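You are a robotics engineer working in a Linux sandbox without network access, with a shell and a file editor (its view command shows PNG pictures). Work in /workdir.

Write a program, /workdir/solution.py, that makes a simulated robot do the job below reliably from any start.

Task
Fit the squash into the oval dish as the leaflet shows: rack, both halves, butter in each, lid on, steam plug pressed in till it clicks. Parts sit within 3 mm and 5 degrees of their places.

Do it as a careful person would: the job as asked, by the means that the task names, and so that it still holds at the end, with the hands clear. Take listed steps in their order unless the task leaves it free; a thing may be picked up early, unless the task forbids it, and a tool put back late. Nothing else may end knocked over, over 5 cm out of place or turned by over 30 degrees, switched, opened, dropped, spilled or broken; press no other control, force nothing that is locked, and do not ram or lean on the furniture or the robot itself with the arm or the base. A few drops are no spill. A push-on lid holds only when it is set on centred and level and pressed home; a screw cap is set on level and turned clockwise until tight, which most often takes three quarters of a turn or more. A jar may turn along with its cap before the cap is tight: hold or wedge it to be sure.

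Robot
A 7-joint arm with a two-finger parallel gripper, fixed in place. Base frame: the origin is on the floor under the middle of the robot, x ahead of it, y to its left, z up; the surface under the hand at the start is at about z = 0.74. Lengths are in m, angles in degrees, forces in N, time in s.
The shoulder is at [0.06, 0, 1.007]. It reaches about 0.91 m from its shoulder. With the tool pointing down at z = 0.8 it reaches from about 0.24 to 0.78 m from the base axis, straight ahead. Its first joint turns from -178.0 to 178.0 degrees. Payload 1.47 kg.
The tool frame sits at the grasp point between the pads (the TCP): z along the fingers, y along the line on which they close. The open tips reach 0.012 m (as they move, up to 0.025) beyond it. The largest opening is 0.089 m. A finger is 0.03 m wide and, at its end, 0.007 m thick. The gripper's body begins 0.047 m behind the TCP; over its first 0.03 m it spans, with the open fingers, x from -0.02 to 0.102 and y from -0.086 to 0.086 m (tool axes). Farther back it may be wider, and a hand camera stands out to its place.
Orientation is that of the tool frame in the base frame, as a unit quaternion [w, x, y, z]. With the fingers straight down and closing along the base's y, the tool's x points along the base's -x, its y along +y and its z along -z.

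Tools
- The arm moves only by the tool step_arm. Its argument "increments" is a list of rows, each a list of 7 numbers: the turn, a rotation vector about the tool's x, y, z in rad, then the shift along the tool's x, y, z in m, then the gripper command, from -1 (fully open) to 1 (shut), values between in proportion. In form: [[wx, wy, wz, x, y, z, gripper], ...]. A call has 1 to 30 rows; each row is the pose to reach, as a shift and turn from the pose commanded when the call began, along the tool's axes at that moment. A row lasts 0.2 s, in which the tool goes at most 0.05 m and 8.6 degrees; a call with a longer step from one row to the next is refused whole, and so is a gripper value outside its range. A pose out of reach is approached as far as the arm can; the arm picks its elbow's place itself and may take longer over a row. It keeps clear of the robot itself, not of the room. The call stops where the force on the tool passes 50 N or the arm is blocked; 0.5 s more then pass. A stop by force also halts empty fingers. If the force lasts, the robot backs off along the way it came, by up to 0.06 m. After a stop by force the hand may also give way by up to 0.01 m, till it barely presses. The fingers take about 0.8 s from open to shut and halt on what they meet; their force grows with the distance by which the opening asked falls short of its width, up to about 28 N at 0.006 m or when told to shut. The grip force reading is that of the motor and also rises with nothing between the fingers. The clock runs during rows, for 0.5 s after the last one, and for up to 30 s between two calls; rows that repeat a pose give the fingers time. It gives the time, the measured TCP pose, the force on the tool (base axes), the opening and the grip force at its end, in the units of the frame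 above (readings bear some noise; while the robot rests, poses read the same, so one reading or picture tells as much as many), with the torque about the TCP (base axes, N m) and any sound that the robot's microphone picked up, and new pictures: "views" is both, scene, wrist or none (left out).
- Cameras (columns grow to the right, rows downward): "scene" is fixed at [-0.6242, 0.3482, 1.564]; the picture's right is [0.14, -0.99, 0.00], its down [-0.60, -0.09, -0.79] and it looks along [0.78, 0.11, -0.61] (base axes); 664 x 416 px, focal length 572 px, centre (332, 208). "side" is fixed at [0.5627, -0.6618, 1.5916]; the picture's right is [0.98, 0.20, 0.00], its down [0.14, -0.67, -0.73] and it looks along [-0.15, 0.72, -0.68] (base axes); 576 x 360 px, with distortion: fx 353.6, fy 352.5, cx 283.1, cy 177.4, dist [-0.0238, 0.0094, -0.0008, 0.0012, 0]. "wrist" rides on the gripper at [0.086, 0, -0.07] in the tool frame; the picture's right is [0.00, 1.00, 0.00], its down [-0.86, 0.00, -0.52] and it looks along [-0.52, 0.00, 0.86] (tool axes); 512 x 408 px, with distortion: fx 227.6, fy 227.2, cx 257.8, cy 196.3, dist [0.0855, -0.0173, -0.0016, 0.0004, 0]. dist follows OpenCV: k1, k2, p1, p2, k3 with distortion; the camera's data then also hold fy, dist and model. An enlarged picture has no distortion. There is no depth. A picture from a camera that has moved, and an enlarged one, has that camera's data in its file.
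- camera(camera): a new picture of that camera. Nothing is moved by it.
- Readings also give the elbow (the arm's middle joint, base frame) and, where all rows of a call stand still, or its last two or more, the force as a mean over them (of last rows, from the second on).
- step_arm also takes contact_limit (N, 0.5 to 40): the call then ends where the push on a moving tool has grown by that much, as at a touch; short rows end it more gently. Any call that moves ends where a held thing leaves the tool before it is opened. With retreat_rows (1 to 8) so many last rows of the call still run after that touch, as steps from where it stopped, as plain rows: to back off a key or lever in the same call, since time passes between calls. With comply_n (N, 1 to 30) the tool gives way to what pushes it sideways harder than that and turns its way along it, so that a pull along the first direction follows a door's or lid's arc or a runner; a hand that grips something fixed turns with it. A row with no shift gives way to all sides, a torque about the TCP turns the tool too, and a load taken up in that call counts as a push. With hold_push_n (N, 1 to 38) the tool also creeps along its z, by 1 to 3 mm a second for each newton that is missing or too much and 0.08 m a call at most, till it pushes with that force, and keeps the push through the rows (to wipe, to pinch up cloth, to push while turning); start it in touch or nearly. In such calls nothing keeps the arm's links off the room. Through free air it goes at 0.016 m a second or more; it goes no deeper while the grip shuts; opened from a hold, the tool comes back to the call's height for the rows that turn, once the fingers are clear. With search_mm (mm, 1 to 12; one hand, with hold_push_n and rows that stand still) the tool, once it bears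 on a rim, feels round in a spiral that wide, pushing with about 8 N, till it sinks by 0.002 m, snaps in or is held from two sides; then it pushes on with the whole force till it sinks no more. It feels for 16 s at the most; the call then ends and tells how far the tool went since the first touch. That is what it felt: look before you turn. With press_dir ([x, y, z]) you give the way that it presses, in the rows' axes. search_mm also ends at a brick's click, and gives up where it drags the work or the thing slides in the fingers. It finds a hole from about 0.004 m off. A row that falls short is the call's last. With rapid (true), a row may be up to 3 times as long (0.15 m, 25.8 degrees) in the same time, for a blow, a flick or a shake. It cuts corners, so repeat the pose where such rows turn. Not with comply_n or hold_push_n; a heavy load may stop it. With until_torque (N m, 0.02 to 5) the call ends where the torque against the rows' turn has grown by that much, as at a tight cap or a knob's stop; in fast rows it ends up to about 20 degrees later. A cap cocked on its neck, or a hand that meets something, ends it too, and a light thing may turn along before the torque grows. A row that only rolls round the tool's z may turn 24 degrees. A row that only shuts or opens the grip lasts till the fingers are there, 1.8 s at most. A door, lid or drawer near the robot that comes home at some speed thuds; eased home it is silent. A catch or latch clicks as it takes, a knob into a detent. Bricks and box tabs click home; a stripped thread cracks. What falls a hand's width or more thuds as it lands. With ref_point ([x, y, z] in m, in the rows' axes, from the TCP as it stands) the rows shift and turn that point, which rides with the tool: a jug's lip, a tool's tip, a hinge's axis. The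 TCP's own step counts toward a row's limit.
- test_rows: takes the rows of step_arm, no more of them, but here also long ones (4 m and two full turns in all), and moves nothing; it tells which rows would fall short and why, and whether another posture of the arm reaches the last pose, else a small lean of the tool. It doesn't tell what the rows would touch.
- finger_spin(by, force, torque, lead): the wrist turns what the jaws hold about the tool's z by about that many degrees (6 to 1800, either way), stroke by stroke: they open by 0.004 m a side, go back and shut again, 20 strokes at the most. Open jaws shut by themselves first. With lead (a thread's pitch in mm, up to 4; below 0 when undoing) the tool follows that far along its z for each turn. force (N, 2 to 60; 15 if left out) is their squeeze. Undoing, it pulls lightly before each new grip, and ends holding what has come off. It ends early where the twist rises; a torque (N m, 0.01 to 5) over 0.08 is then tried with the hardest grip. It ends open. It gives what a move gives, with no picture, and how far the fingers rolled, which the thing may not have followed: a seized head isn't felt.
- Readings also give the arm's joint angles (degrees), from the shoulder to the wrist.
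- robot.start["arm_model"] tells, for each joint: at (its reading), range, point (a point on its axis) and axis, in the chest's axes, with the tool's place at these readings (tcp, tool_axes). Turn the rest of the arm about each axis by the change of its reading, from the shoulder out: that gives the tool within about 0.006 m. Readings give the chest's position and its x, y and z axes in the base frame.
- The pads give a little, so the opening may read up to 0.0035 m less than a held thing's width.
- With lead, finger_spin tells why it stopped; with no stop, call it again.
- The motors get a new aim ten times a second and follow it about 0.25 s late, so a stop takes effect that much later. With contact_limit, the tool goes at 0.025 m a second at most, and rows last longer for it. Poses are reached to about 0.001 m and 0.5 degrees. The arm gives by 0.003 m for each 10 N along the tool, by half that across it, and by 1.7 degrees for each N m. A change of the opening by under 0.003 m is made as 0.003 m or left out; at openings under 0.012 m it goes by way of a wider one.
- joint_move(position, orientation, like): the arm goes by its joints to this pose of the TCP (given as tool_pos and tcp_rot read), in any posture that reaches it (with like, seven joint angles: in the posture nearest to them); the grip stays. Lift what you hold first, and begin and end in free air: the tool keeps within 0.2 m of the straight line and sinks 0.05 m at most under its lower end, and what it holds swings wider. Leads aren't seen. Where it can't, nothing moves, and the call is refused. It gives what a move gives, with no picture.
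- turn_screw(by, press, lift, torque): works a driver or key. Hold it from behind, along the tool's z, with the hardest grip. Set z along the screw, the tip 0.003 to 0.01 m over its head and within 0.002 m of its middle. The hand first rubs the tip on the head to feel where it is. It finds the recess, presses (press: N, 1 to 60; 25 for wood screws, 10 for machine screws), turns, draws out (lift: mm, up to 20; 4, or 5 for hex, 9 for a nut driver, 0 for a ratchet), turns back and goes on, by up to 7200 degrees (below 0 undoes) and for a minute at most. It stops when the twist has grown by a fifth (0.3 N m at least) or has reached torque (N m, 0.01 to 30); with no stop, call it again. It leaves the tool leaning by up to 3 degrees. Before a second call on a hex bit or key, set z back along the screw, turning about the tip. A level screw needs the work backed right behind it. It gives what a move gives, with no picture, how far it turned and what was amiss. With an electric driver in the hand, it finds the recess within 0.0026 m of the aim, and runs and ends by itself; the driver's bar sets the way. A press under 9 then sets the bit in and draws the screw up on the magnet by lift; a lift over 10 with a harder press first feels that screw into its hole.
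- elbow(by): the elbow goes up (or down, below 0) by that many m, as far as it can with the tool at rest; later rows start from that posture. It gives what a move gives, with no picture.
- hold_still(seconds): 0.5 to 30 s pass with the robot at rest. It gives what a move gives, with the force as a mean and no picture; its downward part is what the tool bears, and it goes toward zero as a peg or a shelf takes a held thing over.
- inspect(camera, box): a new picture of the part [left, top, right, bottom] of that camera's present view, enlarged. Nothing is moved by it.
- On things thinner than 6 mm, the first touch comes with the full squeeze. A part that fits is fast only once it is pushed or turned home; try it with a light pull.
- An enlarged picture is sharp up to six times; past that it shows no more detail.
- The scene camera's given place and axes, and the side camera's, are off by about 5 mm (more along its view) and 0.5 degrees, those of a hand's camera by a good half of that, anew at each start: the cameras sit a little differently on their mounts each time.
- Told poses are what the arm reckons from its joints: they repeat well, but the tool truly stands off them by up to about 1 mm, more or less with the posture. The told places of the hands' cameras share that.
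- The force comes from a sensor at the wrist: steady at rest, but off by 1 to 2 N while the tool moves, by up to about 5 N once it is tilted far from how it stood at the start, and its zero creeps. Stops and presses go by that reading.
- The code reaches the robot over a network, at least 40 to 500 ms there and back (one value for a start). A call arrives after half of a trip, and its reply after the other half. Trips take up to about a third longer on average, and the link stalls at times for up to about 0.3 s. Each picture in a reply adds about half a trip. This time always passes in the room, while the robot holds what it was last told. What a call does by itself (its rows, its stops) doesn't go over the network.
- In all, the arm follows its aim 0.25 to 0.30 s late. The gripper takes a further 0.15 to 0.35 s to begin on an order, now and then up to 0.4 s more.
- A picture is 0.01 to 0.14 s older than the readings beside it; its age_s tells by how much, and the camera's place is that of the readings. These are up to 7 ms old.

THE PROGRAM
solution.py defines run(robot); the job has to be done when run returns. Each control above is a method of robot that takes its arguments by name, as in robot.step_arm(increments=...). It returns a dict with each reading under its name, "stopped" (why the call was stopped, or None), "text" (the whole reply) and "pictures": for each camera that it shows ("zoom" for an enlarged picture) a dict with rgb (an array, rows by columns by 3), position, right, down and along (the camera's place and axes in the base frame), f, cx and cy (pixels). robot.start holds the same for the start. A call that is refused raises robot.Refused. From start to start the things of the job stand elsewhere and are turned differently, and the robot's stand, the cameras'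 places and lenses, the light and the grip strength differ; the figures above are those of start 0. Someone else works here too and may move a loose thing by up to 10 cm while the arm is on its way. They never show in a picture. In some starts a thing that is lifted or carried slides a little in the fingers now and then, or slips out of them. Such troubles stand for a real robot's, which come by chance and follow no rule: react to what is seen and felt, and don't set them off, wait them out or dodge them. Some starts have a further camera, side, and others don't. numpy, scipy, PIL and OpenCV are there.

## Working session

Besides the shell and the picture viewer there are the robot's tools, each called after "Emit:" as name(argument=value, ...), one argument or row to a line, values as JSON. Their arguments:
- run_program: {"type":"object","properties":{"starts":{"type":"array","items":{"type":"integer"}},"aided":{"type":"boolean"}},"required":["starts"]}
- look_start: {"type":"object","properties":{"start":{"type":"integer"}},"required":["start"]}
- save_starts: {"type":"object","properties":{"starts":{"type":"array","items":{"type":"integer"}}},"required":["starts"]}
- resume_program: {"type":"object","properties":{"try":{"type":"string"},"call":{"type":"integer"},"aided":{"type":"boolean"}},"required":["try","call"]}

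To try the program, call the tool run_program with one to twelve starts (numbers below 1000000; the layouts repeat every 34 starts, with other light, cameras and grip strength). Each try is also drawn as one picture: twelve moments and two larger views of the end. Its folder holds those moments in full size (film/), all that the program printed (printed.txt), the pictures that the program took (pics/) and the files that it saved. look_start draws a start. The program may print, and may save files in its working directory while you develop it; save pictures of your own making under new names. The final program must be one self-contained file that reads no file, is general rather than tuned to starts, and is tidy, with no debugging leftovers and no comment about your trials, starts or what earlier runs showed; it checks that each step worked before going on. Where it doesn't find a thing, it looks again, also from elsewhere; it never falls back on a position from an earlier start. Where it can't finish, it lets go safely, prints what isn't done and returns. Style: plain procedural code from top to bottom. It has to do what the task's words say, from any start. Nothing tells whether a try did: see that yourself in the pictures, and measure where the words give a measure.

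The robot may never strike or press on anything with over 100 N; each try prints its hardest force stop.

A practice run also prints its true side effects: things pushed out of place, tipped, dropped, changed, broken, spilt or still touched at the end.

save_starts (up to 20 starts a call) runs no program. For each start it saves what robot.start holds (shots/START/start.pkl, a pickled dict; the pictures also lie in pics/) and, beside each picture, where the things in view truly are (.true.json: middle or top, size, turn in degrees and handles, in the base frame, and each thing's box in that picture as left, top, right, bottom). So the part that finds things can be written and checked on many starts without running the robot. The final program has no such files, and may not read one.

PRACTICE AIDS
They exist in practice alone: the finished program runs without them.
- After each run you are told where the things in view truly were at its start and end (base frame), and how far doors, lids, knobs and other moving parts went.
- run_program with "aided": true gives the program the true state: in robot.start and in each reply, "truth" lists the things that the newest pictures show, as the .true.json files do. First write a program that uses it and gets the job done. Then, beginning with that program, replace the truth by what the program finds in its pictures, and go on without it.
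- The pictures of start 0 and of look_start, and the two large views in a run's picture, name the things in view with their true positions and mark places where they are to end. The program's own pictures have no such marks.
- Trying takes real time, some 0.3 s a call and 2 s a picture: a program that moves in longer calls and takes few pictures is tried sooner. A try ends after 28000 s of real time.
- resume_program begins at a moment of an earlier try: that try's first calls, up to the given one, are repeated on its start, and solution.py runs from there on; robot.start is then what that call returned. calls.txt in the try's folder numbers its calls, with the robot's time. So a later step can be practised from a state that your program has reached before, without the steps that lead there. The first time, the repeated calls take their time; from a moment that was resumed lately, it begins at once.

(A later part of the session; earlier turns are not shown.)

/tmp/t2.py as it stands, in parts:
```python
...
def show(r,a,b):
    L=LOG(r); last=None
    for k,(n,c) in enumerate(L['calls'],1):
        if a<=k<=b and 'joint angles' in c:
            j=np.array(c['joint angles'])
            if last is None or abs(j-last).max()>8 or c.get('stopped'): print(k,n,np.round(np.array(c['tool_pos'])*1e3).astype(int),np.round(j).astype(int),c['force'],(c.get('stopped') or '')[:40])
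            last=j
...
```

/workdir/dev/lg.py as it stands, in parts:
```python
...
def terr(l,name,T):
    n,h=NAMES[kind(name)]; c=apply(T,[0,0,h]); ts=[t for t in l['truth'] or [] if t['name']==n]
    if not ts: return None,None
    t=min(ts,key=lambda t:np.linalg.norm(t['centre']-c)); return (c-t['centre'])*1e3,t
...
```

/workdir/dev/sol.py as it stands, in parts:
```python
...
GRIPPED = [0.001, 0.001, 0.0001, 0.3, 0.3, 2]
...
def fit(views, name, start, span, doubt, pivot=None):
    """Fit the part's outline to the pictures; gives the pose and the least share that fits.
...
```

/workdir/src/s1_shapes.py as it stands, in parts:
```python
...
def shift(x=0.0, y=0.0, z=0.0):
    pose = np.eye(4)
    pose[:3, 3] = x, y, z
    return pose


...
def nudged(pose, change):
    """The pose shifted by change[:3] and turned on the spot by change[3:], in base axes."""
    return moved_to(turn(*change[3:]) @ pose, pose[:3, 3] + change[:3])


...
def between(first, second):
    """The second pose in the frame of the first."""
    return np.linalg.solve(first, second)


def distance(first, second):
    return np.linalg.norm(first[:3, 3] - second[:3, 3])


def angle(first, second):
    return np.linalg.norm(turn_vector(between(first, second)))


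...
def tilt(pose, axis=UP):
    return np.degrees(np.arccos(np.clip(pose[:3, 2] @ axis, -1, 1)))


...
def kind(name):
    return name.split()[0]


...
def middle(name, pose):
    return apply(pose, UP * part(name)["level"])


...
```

```bash
cd /workdir && cat > dev/show.sh <<'EOF'
#!/bin/sh
# show.sh RUN t0 t1 [extra-exclude-regex]
grep -v '^$' runs/$1/printed.txt | grep -vE "fit_part|move_part|move_joints from|STOP stopped in row [0-9]*: the force on the tool changed${4:+|$4}" | sed -e 's/measure //; s/check_hold/hold/; s/share //' | tr -s ' ' | cut -c1-${W:-140} | uniq | awk -v a=$2 -v b=$3 '$1+0>=a && $1+0<=b'
EOF
sh dev/show.sh 012_start11 245 378 'take |goal_as|fit_held|locate dish'; sh dev/show.sh 012_start11 486 610 'fit_held'
```

```text
 245.1 hold True pic 63 gap 0.0189 [556.7 242.8 794.4] tilt 0.2 ERR [-0.3 -0.2 -1.6] ttilt 3 inhand [ 0.4 30. 70.3]
 248.7 set_down True off [0.4 0.1 0.1] F [ 0.8 0.1 -0.8] [40.1, 38.8, -10.6, 86.0, -1.3, 65.2, 46.9]
 258.9 locate half 2 pics [65] 0.95 [558.7 244.6 783. ] tilt 0.0 ERR [1.7 0.6 0. ] ttilt 0
 258.9 in_place half 2 True off [1.6 2. 0. ]
 262.1 locate butter 1 pics [66] 1.00 [337.2 406.3 749. ] tilt 0.0 ERR [ 1.2 1.3 -4. ] ttilt 0
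 262.1 in_place butter 1 False off [-138.5 70.2 -38. ]
 275.3 hold True pic 70 gap 0.0267 [336.2 406.1 838.9] tilt 0.2 ERR [ 0.2 1.1 -0.1] ttilt 0 inhand [ 0.1 0.2 35.3]
 277.7 hold True pic 71 gap 0.0265 [475.4 336. 839. ] tilt 1.6 ERR [ 0.4 0. -0. ] ttilt 0 inhand [-0.2 -0.1 35.1]
 281.0 hold True pic 73 gap 0.0265 [475.7 335.7 799.4] tilt 0.3 ERR [0.7 0.7 0.4] ttilt 1 inhand [-0.2 -0.1 35.1]
 284.9 set_down True off [ 0.4 -0.3 0.8] F [ 0.5 -0.2 -0.2] [38.8, 24.2, 0.8, 111.5, -2.9, 45.1, 11.5]
 293.9 locate butter 1 pics [75] 0.60 [476.4 336. 787. ] tilt 0.0 ERR [1.4 1. 0. ] ttilt 0
 293.9 in_place butter 1 True off [0.3 0.2 0. ]
 296.5 locate butter 2 pics [76] 0.99 [294.7 379. 753. ] tilt 0.0 ERR [0.7 1. 0. ] ttilt 0
 296.5 in_place butter 2 False off [-263.6 135.7 -34. ]
 308.6 hold True pic 80 gap 0.0265 [293.7 377.9 839.5] tilt 0.2 ERR [ 0.7 -0.1 0.5] ttilt 0 inhand [-0.7 0.4 35.2]
 312.4 hold True pic 81 gap 0.0265 [558.7 243. 838.7] tilt 0.2 ERR [ 0.7 -0. -0.3] ttilt 0 inhand [-0.7 0.4 35.2]
 315.6 hold True pic 83 gap 0.0265 [557.4 244.4 799.3] tilt 0.3 ERR [0.4 0.4 0.3] ttilt 0 inhand [-0.7 0.4 35.2]
 320.5 set_down True off [ 0.1 -0.4 0.4] F [ 0.2 0. -0.5] [26.8, 27.2, -0.9, 106.9, 0.7, 46.2, -19.5]
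 329.5 locate butter 2 pics [85] 0.60 [559. 242.7 787. ] tilt 0.0 ERR [1. 0.7 0. ] ttilt 0
 329.5 in_place butter 2 True off [ 1. -0.6 -0. ]
 331.5 locate half 1 pics [86] 0.96 [476.5 335.9 783. ] tilt 0.0 ERR [1.5 0.9 0. ] ttilt 0
 331.5 in_place half 1 True off [ 0.9 0.2 -0. ]
 333.5 locate half 2 pics [87] 0.96 [559.1 244.3 783. ] tilt 0.0 ERR [1.1 0.3 0. ] ttilt 0
 333.5 in_place half 2 False off [ 2. 2.1 -0. ]
 346.0 hold True pic 91 gap 0.0189 [557.7 243.5 850.2] tilt 2.5 ERR [-0.3 -0.5 -0.8] ttilt 4 inhand [-0.8 30.1 69.6]
 348.4 hold True pic 92 gap 0.0189 [556.9 241.8 855. ] tilt 0.3 ERR [-0.1 -0.2 -1. ] ttilt 2 inhand [-0.8 30.1 69.6]
 352.1 hold True pic 94 gap 0.0189 [557.2 242.1 795.1] tilt 0.1 ERR [ 0.2 -0.9 -0.9] ttilt 2 inhand [-0.8 30.1 69.6]
 355.8 set_down True off [0.1 0.1 0.3] F [ 0.2 -0.1 -2.8] [33.2, 35.1, 0.4, 92.0, -11.7, 61.1, 39.5]
 365.5 locate half 2 pics [96] 0.94 [558.1 244.1 783. ] tilt 0.0 ERR [1.1 0.1 0. ] ttilt 0
 365.5 in_place half 2 True off [0.7 1.8 0. ]
 367.5 locate butter 1 pics [97] 0.60 [476.8 336. 787. ] tilt 0.0 ERR [1.8 1. 0. ] ttilt 0
 367.5 in_place butter 1 True off [0.6 0.2 0. ]
 369.5 locate butter 2 pics [98] 0.60 [558.2 242.8 787. ] tilt 0.0 ERR [1.2 0.8 0. ] ttilt 0
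 369.5 in_place butter 2 True off [ 0.5 -0.4 0. ]
 375.0 locate lid pics [99] 0.88 [231.3 630.2 770.3] tilt 0.0 ERR [0.3 1.2 0.3] ttilt 0 dyaw -1.0
 375.0 fit_glass contrast 8.4 [231.3 630.2 770.3] tilt 0.0 ERR [0.3 1.2 0.3] ttilt 0 dyaw -0.5
 375.0 in_place lid False off [-285.2 341.2 -67. ]
 488.2 locate plug pics [131] 1.00 [620.8 406.3 751. ] tilt 90.0 ERR [0.8 1.3 0. ] ttilt 90
 488.2 in_place plug False off [ 101.8 117.1 -117. ]
 488.2 plan_move plug NONE
 488.2 plan_move plug take [153.3 608.4 769.2] lean 8 roll 0 put [513. 307.6 888.1] lean 82 roll -109 w 22
 488.2 plan_move plug take [616.5 399.5 769.7] lean 0 roll 22 put [149.1 596.9 771.2] lean 30 roll 90 w 27
 494.4 take plug pics [131, 132] 0.99 [620.9 406.2 752.6] tilt 90.0 ERR [0.9 1.2 1.6] ttilt 90
 496.9 take plug pics [131, 133] 1.00 [620.8 406.2 751.1] tilt 90.0 ERR [0.8 1.2 0.1] ttilt 90
 500.0 fit take plug pics [134] 1.00 [620.6 405.4 751.1] tilt 90.0 ERR [0.6 0.4 0.1] ttilt 90
 500.0 take plug True gap 0.0267 grip 28.6 call 345 [34.3, 57.2, 2.6, 63.0, -3.0, 60.0, -20.0]
 502.3 hold True pic 135 gap 0.0267 [620.2 405.4 841.8] tilt 90.0 ERR [ 0.2 0.4 -0.2] ttilt 90 inhand [ 7.2 -1.5 18.4]
 509.8 hold True pic 136 gap 0.0267 [150.9 595.7 840.6] tilt 90.0 ERR [0.9 0.7 0.6] ttilt 90 inhand [ 7.2 -1.5 18.4]
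 514.0 hold True pic 137 gap 0.0267 [153.2 596. 762.1] tilt 90.0 ERR [2.2 1. 0.1] ttilt 90 inhand [ 5.7 -1.5 19.4]
 519.5 set_down True off [-0.2 -0. -0.1] F [ 0.1 -0.2 0.5] [78.1, 45.9, 17.4, 87.5, -47.9, 63.9, -52.0]
 532.7 locate dish pics [138] 0.84 [515.3 289.7 777. ] tilt 0.0 ERR [0.3 0.7 0. ] ttilt 0 dyaw 0.3
 538.0 locate plug pics [139] 1.00 [150.2 596.5 751. ] tilt 90.0 ERR [0.2 0.5 0. ] ttilt 90
 538.0 in_place plug False off [-367.7 304.9 -117. ]
 538.0 plan_move plug take [152.1 608.4 769.2] lean 8 roll -0 put [513. 307.6 888.1] lean 82 roll -109 w 22
 543.5 take plug pics [139, 140] 1.00 [150.2 596.4 751.1] tilt 90.0 ERR [0.2 0.4 0.1] ttilt 90
 546.0 take plug pics [139, 141] 0.98 [150.2 596.4 751.2] tilt 90.0 ERR [0.2 0.4 0.2] ttilt 90
 548.0 fit take plug pics [142] 1.00 [150.1 595.8 751.2] tilt 90.0 ERR [ 0.1 -0.2 0.2] ttilt 90
 548.0 take plug True gap 0.0216 grip 28.1 call 372 [75.3, 48.1, 8.8, 78.7, -7.8, 61.7, 4.6]
 550.4 hold True pic 143 gap 0.0216 [150.9 596. 841.2] tilt 90.0 ERR [ 0.9 -0. 0.2] ttilt 90 inhand [-11.7 0.4 19.8]
 561.1 hold True pic 144 gap 0.0216 [517.3 290.5 896.6] tilt 0.4 ERR [ 0.3 -1.5 -0.4] ttilt 1 inhand [-11.7 0.4 19.8]
 561.1 fit_hole contrast 2.2 moved [-0.6 -1.4 0. ] [517.1 288.7 837.3] tilt 0.0 ERR [ 0.1 -1.3 0.3] ttilt 0 dyaw 0.3
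 562.7 hold True pic 146 gap 0.0216 [517.2 288.1 887.9] tilt 0.2 ERR [ 0.2 -1.9 -0.1] ttilt 1 inhand [-11.7 0.4 19.8]
 566.3 set_down True off [ 0. -0.1 -1. ] F [-2.5 -0.6 -0.8] [77.4, 71.7, -42.3, 59.1, -27.0, 106.2, 120.0]
 582.8 locate dish pics [147] 0.82 [515.3 289.6 777. ] tilt 0.0 ERR [0.3 0.6 0. ] ttilt 0 dyaw 0.0
 584.4 locate plug pics [148] 1.00 [517.8 290.1 869.5] tilt 0.0 ERR [ 0.8 0.1 -1.5] ttilt 0
 584.4 in_place plug True off [-0. 0.2 -0. ]
 596.8 call 402 STOP heard snap F [0.1, 0.1, 12.0] [0.5181, 0.2904, 0.9085]
 598.0 follow FELL SHORT [517.9 290.5 909.5] lean 0 roll -2 of [520.4 291.8 918.5] lean 1 roll -2 [40.5, 17.1, -9.0, 105.1, 3.2, 58.2, 0.3]
 599.0 press_plug True [[0.1, -0.4, 3.2], [0.2, 0.3, 5.8], [-0.9, -0.4, 8.4], [-2.5, -1.1, 12.1], [0.1, 0.1, 12.0]]
 603.0 locate lid pics [149] 0.98 [517.9 290.2 837.3] tilt 0.0 ERR [0.9 0.2 0.3] ttilt 0 dyaw 0.0
 603.0 in_place lid True off [ 2.6 0.6 -0. ]
 604.2 locate plug pics [150] 1.00 [517.4 290.2 869.5] tilt 0.0 ERR [ 0.4 0.2 -0.5] ttilt 0
 604.2 in_place plug True off [-0.4 0. -0. ]
```

```bash
cd /workdir && export OMP_NUM_THREADS=1 && cat > /tmp/t10.py <<'EOF'
import sys; sys.path.insert(0,'/workdir')
from dev.lg import *
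def held(view,name,expected,tool,doubt,py,pz):
    pivot = tool @ shift(0,-py*between(tool,expected)[1,3],pz); results=[]
    for far in (0, 1, -1, 2, -2):
        for change in far * np.diag(doubt)[[3] if far else [0]]:
            start = pivot @ nudged(shift(), change) @ between(pivot, expected)
            results.append(fit([view], name, start, 0.003, doubt, pivot))
        if results[0][1] > 0.9: break
    return max(results, key=lambda result: result[1] - 0.005 * angle(result[0], expected)- 10 * distance(result[0], expected))
def T(c):
    w,x,y,z=c['tcp_rot']; t=shift(*c['tool_pos']); t[:3,:3]=Rotation.from_quat([x,y,z,w]).as_matrix(); return t
cfg=[([.001,.0005,.001,4,3,2],0,.015),([.001,.0005,.001,4,3,2],.3,.022),([.0005,.0003,.0004,4,2,2],.3,.022),([.0002,.0002,.0002,4,1,1],.3,.022),([.0002,.0002,.0002,4,1,1],.3,.012),([.0002,.0002,.0002,4,1,1],0,.022)]
R=[];Q=[]
for r in sys.argv[1:]:
    L=LOG(r); F=L['fits']; P=L['pics']
    for k,f in enumerate(F):
        if f['who']=='take' and len(f['ids'])==1 and f['share']>.55 and kind(f['name'])=='half':
            n=f['name']; i=f['ids'][0]; two=F[k-1]; O1=next(g for g in F[k::-1] if g['who']=='locate' and g['name']==n)['pose']
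            O2=next((g for g in F[k:] if g['who']=='locate' and g['name']==n),None)
            h=[j for j in range(i+1,i+9) if j<=len(P) and all(P[q-1]['held'] for q in range(i+1,j+1))]
            if O2 is None or O2['share']<.55 or len(h)!=4: continue
            c=P[h[-1]-1]['call']
            while not('finger_gap' in L['calls'][c][1] and L['calls'][c][1]['finger_gap']>P[i-1]['gap']+.003): c+=1
            Tp=T(L['calls'][c][1]); Tt=P[i-1]['T']; B=f['pose']; Tl=P[h[-1]-1]['T']
            A=fit([V(r,i-1)],n,two['pose'],.002,GRIPPED)[0]; new=shift(*(middle(n,O1)-middle(n,A))*[1,1,0])@B
            o='';e=[];q=[]; vi,vl=V(r,i),V(r,h[-1]); sg=np.sign(between(Tt,B)[1,3])
            for g in cfg:
                ref=held(vi,n,B,Tt,*g)[0]; last,s=held(vl,n,Tl@between(Tt,ref),Tl,*g); est=last@between(ref,new)
                d=(O2['pose']-Tp@between(Tl,est))[:3,3]*1e3; d[2]=0; d=(d@Tp[:3,:3])[:2]*[1,sg]; e.append(d); q.append(tilt(est)-terr(P[h[-1]-1],n,est)[1]['tilt'])
                o+=' |%.2f %s %.1f'%(s,d,q[-1])
            R.append(e); Q.append(q); print(r[4:],i,o)
np.set_printoptions(precision=2);R=np.array(R); print(R.mean(0).T,R.std(0).T,np.sqrt((np.array(Q)**2).mean(0)),sep='\n')
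EOF
python3 /tmp/t10.py 010_start0 010_start4 010_start5 012_start0 012_start11 012_start13 | tr -s ' '
```

```text
start0 30 |0.93 [-1.4 0.9] 0.1 |0.91 [-1. 0.2] -0.2 |0.91 [-0.9 0.3] -0.2 |0.90 [-0.7 0.3] -0.2 |0.88 [-1.1 0.7] -0.5 |0.95 [-0.6 0.8] 0.3
start0 40 |0.97 [-0.3 -0.5] 0.1 |0.98 [-0.3 -0.5] 0.1 |0.97 [-0.2 -0.6] 0.1 |0.94 [-0.1 -0.7] 0.0 |0.95 [-0.1 -0.6] -0.0 |0.94 [-0.1 -0.6] 0.1
start4 22 |1.00 [ 0. -0.2] 0.4 |1.00 [ 0.1 -0.2] 0.4 |0.96 [ 0.2 -0.5] 0.4 |0.95 [ 0.1 -0.5] 0.6 |0.95 [ 0.1 -0.4] 0.7 |0.95 [ 0.1 -0.4] 0.5
start4 32 |0.84 [0. 0.4] 0.1 |0.81 [0.1 0.2] 0.0 |0.77 [0.2 0.1] 0.3 |0.77 [0.3 0. ] 0.3 |0.77 [0.1 0.2] 0.2 |0.81 [0.2 0.2] 0.5
start5 27 |0.84 [-0.1 0.5] -0.5 |0.88 [ 0.5 -0.3] -0.7 |0.84 [0.3 0.1] -0.5 |0.84 [0.4 0.2] -0.5 |0.84 [0.1 0.5] -0.7 |0.90 [0.4 0.4] -0.1
start5 36 |0.84 [-0. 1.3] -0.8 |0.81 [0.4 0.8] -0.8 |0.81 [0.5 0.8] -0.8 |0.86 [0.5 0.7] -0.8 |0.83 [0.2 1.1] -1.2 |0.84 [0.3 1.1] -0.4
start5 46 |0.91 [-1.1 0.4] -0.6 |0.88 [-0.7 0.1] -0.6 |0.87 [-0.8 0.3] -0.3 |0.90 [-0.8 0.4] -0.3 |0.82 [-1. 0.6] -0.6 |0.87 [-0.9 0.6] -0.0
start5 55 |0.86 [-0.3 0.2] -0.4 |0.90 [ 0.3 -0.4] -0.5 |0.89 [ 0.4 -0.4] -0.3 |0.89 [ 0.4 -0.4] -0.3 |0.88 [ 0.1 -0. ] -0.6 |0.89 [ 0.4 -0. ] 0.1
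start5 64 |0.85 [-0.2 0.8] -0.1 |0.89 [0.1 0.3] -0.3 |0.85 [-0. 0.6] -0.1 |0.86 [-0.2 0.6] -0.1 |0.82 [-0.3 0.8] -0.3 |0.87 [-0.3 0.9] 0.2
start0 36 |0.82 [-0.2 -1.3] -0.5 |0.79 [ 0.1 -2. ] -0.2 |0.77 [ 0.2 -2.2] -0.1 |0.77 [ 0.2 -2.2] -0.1 |0.79 [ 0.2 -2.2] -0.1 |0.79 [ 0.2 -2.2] -0.2
start0 46 |0.94 [-0.2 0.7] -0.6 |0.93 [0. 0.2] -0.7 |0.93 [ 0.1 -0.1] -0.9 |0.92 [-0. -0.2] -1.0 |0.83 [0.8 0.5] -0.5 |0.96 [-0.1 0.3] -0.7
start11 40 |0.91 [-1. 0.2] -0.1 |0.94 [-0.7 -0.4] 0.1 |0.89 [-0.7 -0.4] -0.0 |0.90 [-0.7 -0.4] -0.0 |0.91 [-1. -0.] -0.2 |0.87 [-0.9 -0. ] -0.1
start11 50 |0.86 [-0.4 0.5] -0.3 |0.84 [-0.4 0.5] -0.3 |0.83 [-0.4 0.6] -0.1 |0.80 [-0.2 0.6] 0.0 |0.83 [-0.2 0.6] 0.0 |0.82 [-0.2 0.6] 0.0
start11 59 |0.91 [-0.9 0.7] -0.8 |0.89 [-0.3 0. ] -0.6 |0.88 [-0.4 0. ] -0.6 |0.85 [-0.4 0. ] -0.7 |0.89 [-0.8 0.5] -1.1 |0.90 [-0.7 0.5] -0.3
start11 90 |0.88 [-0. 0.9] -0.4 |0.83 [0.4 0. ] -0.7 |0.81 [0.3 0.1] -0.7 |0.84 [0.2 0.1] -0.8 |0.92 [-0.1 0.4] -1.1 |0.82 [0.1 0.5] -0.4
start13 41 |0.91 [-1.8 -1.1] 0.8 |0.87 [-0.5 -1.5] 0.7 |0.93 [-0.4 -1.6] 0.6 |0.93 [-0.4 -1.6] 0.5 |0.90 [-0.6 -1.3] 0.8 |0.96 [-0.5 -1.2] 0.3
start13 50 |0.93 [0.4 1.2] 0.8 |0.94 [0.4 1.1] 0.7 |0.94 [0.5 1.1] 0.7 |0.96 [0.4 1. ] 0.7 |0.94 [0.4 1.1] 0.7 |0.93 [0.3 1. ] 0.8
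start13 60 |0.93 [-0.1 -0.5] -0.7 |0.93 [ 0.3 -0.8] -0.4 |0.93 [ 0.1 -0.8] -0.5 |0.92 [ 0.2 -0.8] -0.4 |0.91 [-0.1 -0.4] -0.8 |0.93 [-0.2 -0.4] -0.4
[[-0.42 -0.06 -0.05 -0.05 -0.19 -0.14]
 [ 0.29 -0.15 -0.14 -0.16 0.12 0.12]]
[[0.56 0.43 0.43 0.4 0.51 0.42]
 [0.72 0.73 0.78 0.79 0.81 0.81]]
[0.52 0.51 0.49 0.52 0.67 0.36]
```

```bash
cd /workdir && cat build.sh && wc -l src/*.py && cat src/s1_shapes.py
```

```text
#!/bin/sh
# ./build.sh dev -> with logging;  ./build.sh -> final
cd /workdir; cat src/s1_shapes.py src/s2_vision.py src/s3_motion.py src/s4_job.py > solution.py
cp solution.py dev/sol.py
[ "$1" = dev ] && cat src/x_log.py >> solution.py
python3 -c "import ast;ast.parse(open('solution.py').read())"; wc -l solution.py
   23 src/e1.py
   46 src/e2.py
   10 src/e3.py
    9 src/e4.py
  298 src/s1_shapes.py
  348 src/s2_vision.py
  332 src/s3_motion.py
  332 src/s4_job.py
   73 src/x_base.py
   76 src/x_log.py
 1547 total
"""Fit the squash into the oval dish: rack, both halves, butter in each, lid, steam plug.

Every part is found by matching its known shape in the hand camera's pictures. It is measured
again between the open fingers, in the hand and after it is let go, and is handled anew where
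it is not in its place. Poses are 4 x 4 matrices in the base frame; lengths are in m, angles
in degrees.
"""
import cv2
import numpy as np
from scipy.ndimage import gaussian_filter1d
from scipy.optimize import least_squares
from scipy.spatial.distance import cdist
from scipy.spatial.transform import Rotation

TABLE = 0.74
RIM = TABLE + 0.074
SHOULDER = np.array([0.06, 0.0, 1.007])
UP = np.array([0.0, 0.0, 1.0])
WIDE_OPEN = 0.089

# The parts in the leaflet's order, and where each belongs in the dish's frame.
RING_OFFSET = 0.062
PLACES = {"rack": (0, 0, 0.006),
          "half 1": (RING_OFFSET, 0, 0.018), "half 2": (-RING_OFFSET, 0, 0.018),
          "butter 1": (RING_OFFSET, 0, 0.038), "butter 2": (-RING_OFFSET, 0, 0.038),
          "lid": (0, 0, 0.067), "plug": (0, 0, 0.128)}
PLUG_DROP = 0.0065              # the plug is let go this high, with its stem in the hole
CLOSE, FAIR = 0.0018, 0.0027    # how near its place a part should be seen, and has to be
ATTEMPTS = 8

# Where the table is searched from: bearing off its middle, radius, distance and the hand's roll.
LOOKOUTS = [[(side, 0.58, 0.42, 0) for side in (32, 0, -32)],
            [(side, 0.36, 0.3, 0) for side in (-55, -20, 15, 50)],
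            [(side, 0.72, 0.33, 0) for side in (60, 36, 12, -12, -36, -60)],
            [(side, 0.5, 0.36, roll) for roll in (60, -60) for side in (-roll / 2, 0, roll / 2)]]
# Views of the rack that calibrate the hand camera: shift aside, roll, lean and distance.
RACK_VIEWS = [(0, 70, 5, 0.2), (0.08, 0, 25, 0.22), (0, 0, 45, 0.17), (-0.08, 0, 25, 0.22),
              (0, -70, 5, 0.2), (0, 0, 5, 0.26)]


# ---------------------------------------------------------------- poses

def shift(x=0.0, y=0.0, z=0.0):
    pose = np.eye(4)
    pose[:3, 3] = x, y, z
    return pose


def turn(x=0.0, y=0.0, z=0.0):
    """The turn by a rotation vector."""
    pose = np.eye(4)
    pose[:3, :3] = cv2.Rodrigues(np.radians([x, y, z], dtype=float))[0]
    return pose


def turn_vector(pose):
    return Rotation.from_matrix(pose[:3, :3]).as_rotvec(degrees=True)


def moved_to(pose, point):
    return shift(*(point - pose[:3, 3])) @ pose


def nudged(pose, change):
    """The pose shifted by change[:3] and turned on the spot by change[3:], in base axes."""
    return moved_to(turn(*change[3:]) @ pose, pose[:3, 3] + change[:3])


def apply(pose, points):
    return np.asarray(points) @ pose[:3, :3].T + pose[:3, 3]


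def between(first, second):
    """The second pose in the frame of the first."""
    return np.linalg.solve(first, second)


def distance(first, second):
    return np.linalg.norm(first[:3, 3] - second[:3, 3])


def angle(first, second):
    return np.linalg.norm(turn_vector(between(first, second)))


def swing(start, end):
    """The rotation vector of the least turn from one unit direction to another."""
    axis = np.cross(start, end)
    length = np.linalg.norm(axis)
    return axis / max(length, 1e-9) * np.degrees(np.arctan2(length, start @ end))


def tilt(pose, axis=UP):
    return np.degrees(np.arccos(np.clip(pose[:3, 2] @ axis, -1, 1)))


def tipped_like(goal, pose):
    """The pose brought to the goal's place and z axis, without any spin about that axis."""
    return moved_to(turn(*swing(pose[:3, 2], goal[:3, 2])) @ pose, goal[:3, 3])


def wrap(degrees):
    return (degrees + 180) % 360 - 180


def bearing(point):
    return np.degrees(np.arctan2(point[1] - SHOULDER[1], point[0] - SHOULDER[0]))


def outward(point):
    return turn(z=bearing(point))[:3, 0]


def on_table(degrees, radius):
    return np.append(SHOULDER[:2] + radius * turn(z=degrees)[:2, 0], TABLE)


def pointing_down(heading):
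    """Fingers straight down, with the camera's side of the hand toward the heading."""
    return turn(z=heading) @ turn(x=180)


# ---------------------------------------------------------------- the parts

def oval(a, b, z, count=120, power=2.6):
    """Points round a superellipse that is given in mm."""
    around = np.arange(count) * 2 * np.pi / count
    x, y = np.cos(around), np.sin(around)
    scale = (abs(x) ** power + abs(y) ** power) ** (-1 / power)
    return np.column_stack([a * scale * x, b * scale * y, np.full(count, z)]) / 1000


def lathe(profile, count=60):
    """Points on a round body whose profile is given as (radius, height) in mm."""
    return np.vstack([oval(r, r, z, count, 2) for r, z in profile])


def lattice(xs, ys, zs):
    return np.stack(np.meshgrid(xs, ys, zs), -1).reshape(-1, 3)


def on_leaflet(across, up):
    """Points on the leaflet's sloping face; across runs from -1 to 1, up from 0 to 1."""
    return lattice(across, up, [0]) @ np.array([[0.21, 0, 0], [0, 0.193, 0.265], [0, 0, 0]])


BOWL = [(19, 0), (27.5, 5), (34, 10), (38.5, 15), (42, 20), (44.8, 25), (47, 30), (50, 40),
        (51.1, 48.5), (49.7, 50)]
HOLLOW = [(35, 49), (33, 40), (30, 30), (22, 21), (10, 20)]
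BUTTER = [(12.7, 0), (14, 1.3), (14, 16.7), (12.7, 18)]
KNOB = [(18, 48.5), (20, 50.5), (20, 58.5), (18, 60.5)]
NECK = [(12, 32.5), (12, 48.5)]
BEVEL = [(6.25, 59.3), (7.4, 60.5)]
STAND = [(20, 0), (20, 13), (19, 14)]
PLUG_HEAD = [(11, 0), (11, 13), (9, 15)]
PLUG_STEM = [(4.5, -12), (6, -10.5), (6, 0)]
RACK_HOLES = np.array([apply(shift(x, 0, 0.011) @ turn(z=around), [radius, 0, 0])
                       for x in (-RING_OFFSET, RING_OFFSET)
                       for radius, first, step in ((0.016, 0, 60), (0.047, 18, 36))
                       for around in range(first, 360, step)])

# A part's frame lies at the middle of its foot, the plug's under its head.
#   hulls: convex bodies whose outline is fitted     body: points that the hand keeps clear of
#   colour, shine: hue, saturation and value ranges  level: the height of its widest outline
#   size: half its length                            rests: the ways it can lie on a surface
PARTS = {
    "dish": dict(
        hulls=[oval(143, 91, 74)],
        body=np.vstack([oval(129 + z / 12 + wall, 77 + z / 12 + wall, z, 160)
                        for z in (14, 34, 54, 64, 74) for wall in (0, 8)]),
        level=0.074, size=0.143, round=False, rests=[shift()],
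        colour=[((-60, 300), (0, 0.19), (0.45, 1))]),
    "rack": dict(
        hulls=[np.vstack([oval(125.3, 73.3, 7), oval(125.3, 73.3, 11)])],
        body=np.vstack([oval(125, 73, 0), oval(125, 73, 11), oval(80, 40, 17),
                        lattice([-4, 4], [-15, -5, 5, 15], [30, 45, 60]) / 1000]),
        level=0.011, size=0.125, round=False, rests=[shift()],
        colour=[((80, 165), (0.14, 1), (0.06, 1))]),
    "half": dict(
        hulls=[lathe(BOWL)], body=lathe(BOWL[::2] + HOLLOW, 40),
        level=0.046, size=0.051, round=True, rests=[shift()],
        colour=[((27, 70), (0.36, 1), (0.16, 1))], shine=[((27, 70), (0.08, 1), (0.8, 1))]),
    "butter": dict(
        hulls=[lathe(BUTTER)], body=lathe(BUTTER, 16), level=0.009, size=0.015, round=True,
        rests=[shift(), shift(z=0.014) @ turn(y=-90)],
        colour=[((43, 85), (0.07, 0.46), (0.25, 1))], shine=[((-60, 300), (0, 0.1), (0.8, 1))]),
    "lid": dict(
        hulls=[lathe(KNOB), lathe(NECK)],
        body=np.vstack([oval(132, 80, 0), lathe(KNOB, 20)]
                       + [oval(143 * s, 91 * s, 10 + 24 * np.sqrt(1 - s * s), 80)
                          for s in (0.2, 0.4, 0.55, 0.7, 0.8, 0.9, 1)]),
        level=0.055, size=0.021, round=False, rests=[shift()],
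        colour=[((-60, 300), (0, 0.24), (0, 0.45)), ((140, 300), (0, 0.6), (0, 0.22))]),
    "plug": dict(
        hulls=[lathe(PLUG_HEAD), lathe(PLUG_STEM)], body=lathe(PLUG_HEAD + PLUG_STEM, 12),
        level=0.003, size=0.015, round=True,
        rests=[shift(z=0.011) @ turn(y=-90), shift(z=0.015) @ turn(y=180), shift()],
        colour=[((-25, 13), (0.42, 1), (0.08, 1))]),
    "stand": dict(
        hulls=[lathe(STAND)], body=lathe(STAND + [(10, 14)], 30),
        level=0.01, size=0.02, round=True, rests=[shift()],
        colour=[((15, 50), (0.25, 0.8), (0.2, 1))]),
    "leaflet": dict(
        body=on_leaflet(np.linspace(-1.03, 1.03, 36), np.linspace(0, 1.03, 28))),
}
TABLE_COLOUR = [((195, 230), (0.2, 0.75), (0.12, 1))]
PAPER_COLOUR = [((-60, 300), (0, 0.18), (0.12, 1))]


def kind(name):
    return name.split()[0]


def part(name):
    return PARTS[kind(name)]


def middle(name, pose):
    return apply(pose, UP * part(name)["level"])


def likest(name, goal, pose):
    """Of the poses that equal the goal by the part's symmetry, the nearest to the pose."""
    if part(name)["round"]:
        return tipped_like(goal, pose)
    return min(goal, goal @ turn(z=180), key=lambda other: angle(other, pose))


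def squared(name, pose):
    """A round part's pose spun about its axis: x up where it lies, x ahead where it stands."""
    if not part(name)["round"]:
        return pose
    x, y, _ = pose[2, :3] if 40 < tilt(pose) < 140 else pose[0, :3]
    return pose @ turn(z=np.degrees(np.arctan2(y, x)))


# ---------------------------------------------------------------- the hand and the arm

def tip_reach(gap):
    """How far the finger tips stand out beyond the TCP; they swing on 55 mm links."""
    return np.sqrt(0.055 ** 2 - (gap / 2 - 0.009) ** 2) - 0.0301


def hand_boxes(gap):
    """Low and high corners of boxes round half of the hand (y > 0), in the tool frame."""
    side, tip = gap / 2, tip_reach(gap)
    return np.array([
        [[-0.015, side, tip - 0.009], [0.015, side + 0.007, tip]],              # finger tip
        [[-0.016, side, tip - 0.045], [0.016, side + 0.012, tip - 0.009]],      # finger
        [[-0.016, side, tip - 0.075], [0.016, side + 0.022, tip - 0.043]],      # knuckle
        [[-0.008, side, -0.070], [0.008, side + 0.037, tip - 0.047]],           # link
        [[-0.008, side, -0.085], [0.008, 0.056 + 0.72 * side, tip - 0.057]],    # link's bend
        [[-0.028, 0, -0.070], [0.028, 0.053, -0.045]],                          # palm
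        [[-0.034, 0, -0.100], [0.034, 0.054, -0.070]],                          # body
        [[-0.045, 0, -0.300], [0.045, 0.055, -0.100]],                          # flange
        [[-0.060, 0, -0.124], [0, 0.016, -0.080]],                              # socket
        [[0, 0, -0.125], [0.107, 0.018, -0.062]]])                              # camera


def arm_pose(model, joints):
    """The tool's pose at these joint angles, and each joint's axis and a point on it."""
    link, axes, points = shift(z=SHOULDER[2]), [], []
    for axis, point, change in zip(np.array(model["axis"]), np.array(model["point"]),
                                   joints - np.array(model["at"])):
        axes.append(link[:3, :3] @ axis)
        points.append(apply(link, point))
        link = link @ shift(*point) @ turn(*(axis * change)) @ shift(*-point)
    tool = shift(*model["tcp"])
    tool[:3, :3] = np.transpose(model["tool_axes"])
    return link @ tool, np.array(axes), np.array(points)


def lean_and_roll(tool):
    """The tool's lean from straight down, and its roll away from having the camera outward."""
    lean = swing(-UP, tool[:3, 2])
    upright = turn(*-lean) @ tool
    return lean, wrap(np.degrees(np.arctan2(upright[1, 0], upright[0, 0])) - bearing(tool[:3, 3]))


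def arm_joints(model, tool, spare=0.003):
    """Elbow-up joint angles that reach the pose with some length to spare, or None."""
    tool = shift(*(spare * outward(tool[:3, 3]))) @ tool
    low, high = np.transpose(model["range"]) + [[10], [-10]]
    ease = np.array([1, 1, 0.1, 1, 1, 1, 1])
    joints = np.array([bearing(tool[:3, 3]), 10, 0, 100, 0, 70, -lean_and_roll(tool)[1]])
    for _ in range(30):
        now, axes, points = arm_pose(model, joints)
        miss = np.append(tool[:3, 3] - now[:3, 3],
                         0.3 * now[:3, :3] @ np.radians(turn_vector(between(now, tool))))
        if np.linalg.norm(miss) < 5e-4:
            return joints if abs(joints[2]) < 25 and abs(joints[6]) < 155 else None
        rates = np.hstack([np.cross(axes, now[:3, 3] - points), 0.3 * axes]).T
        step = np.degrees(ease * (rates.T @ np.linalg.solve(
            rates * ease @ rates.T + 1e-4 * np.eye(6), miss)))
        joints = np.clip(joints + step * min(1, 25 / abs(step).max()), low, high)
    return None
```

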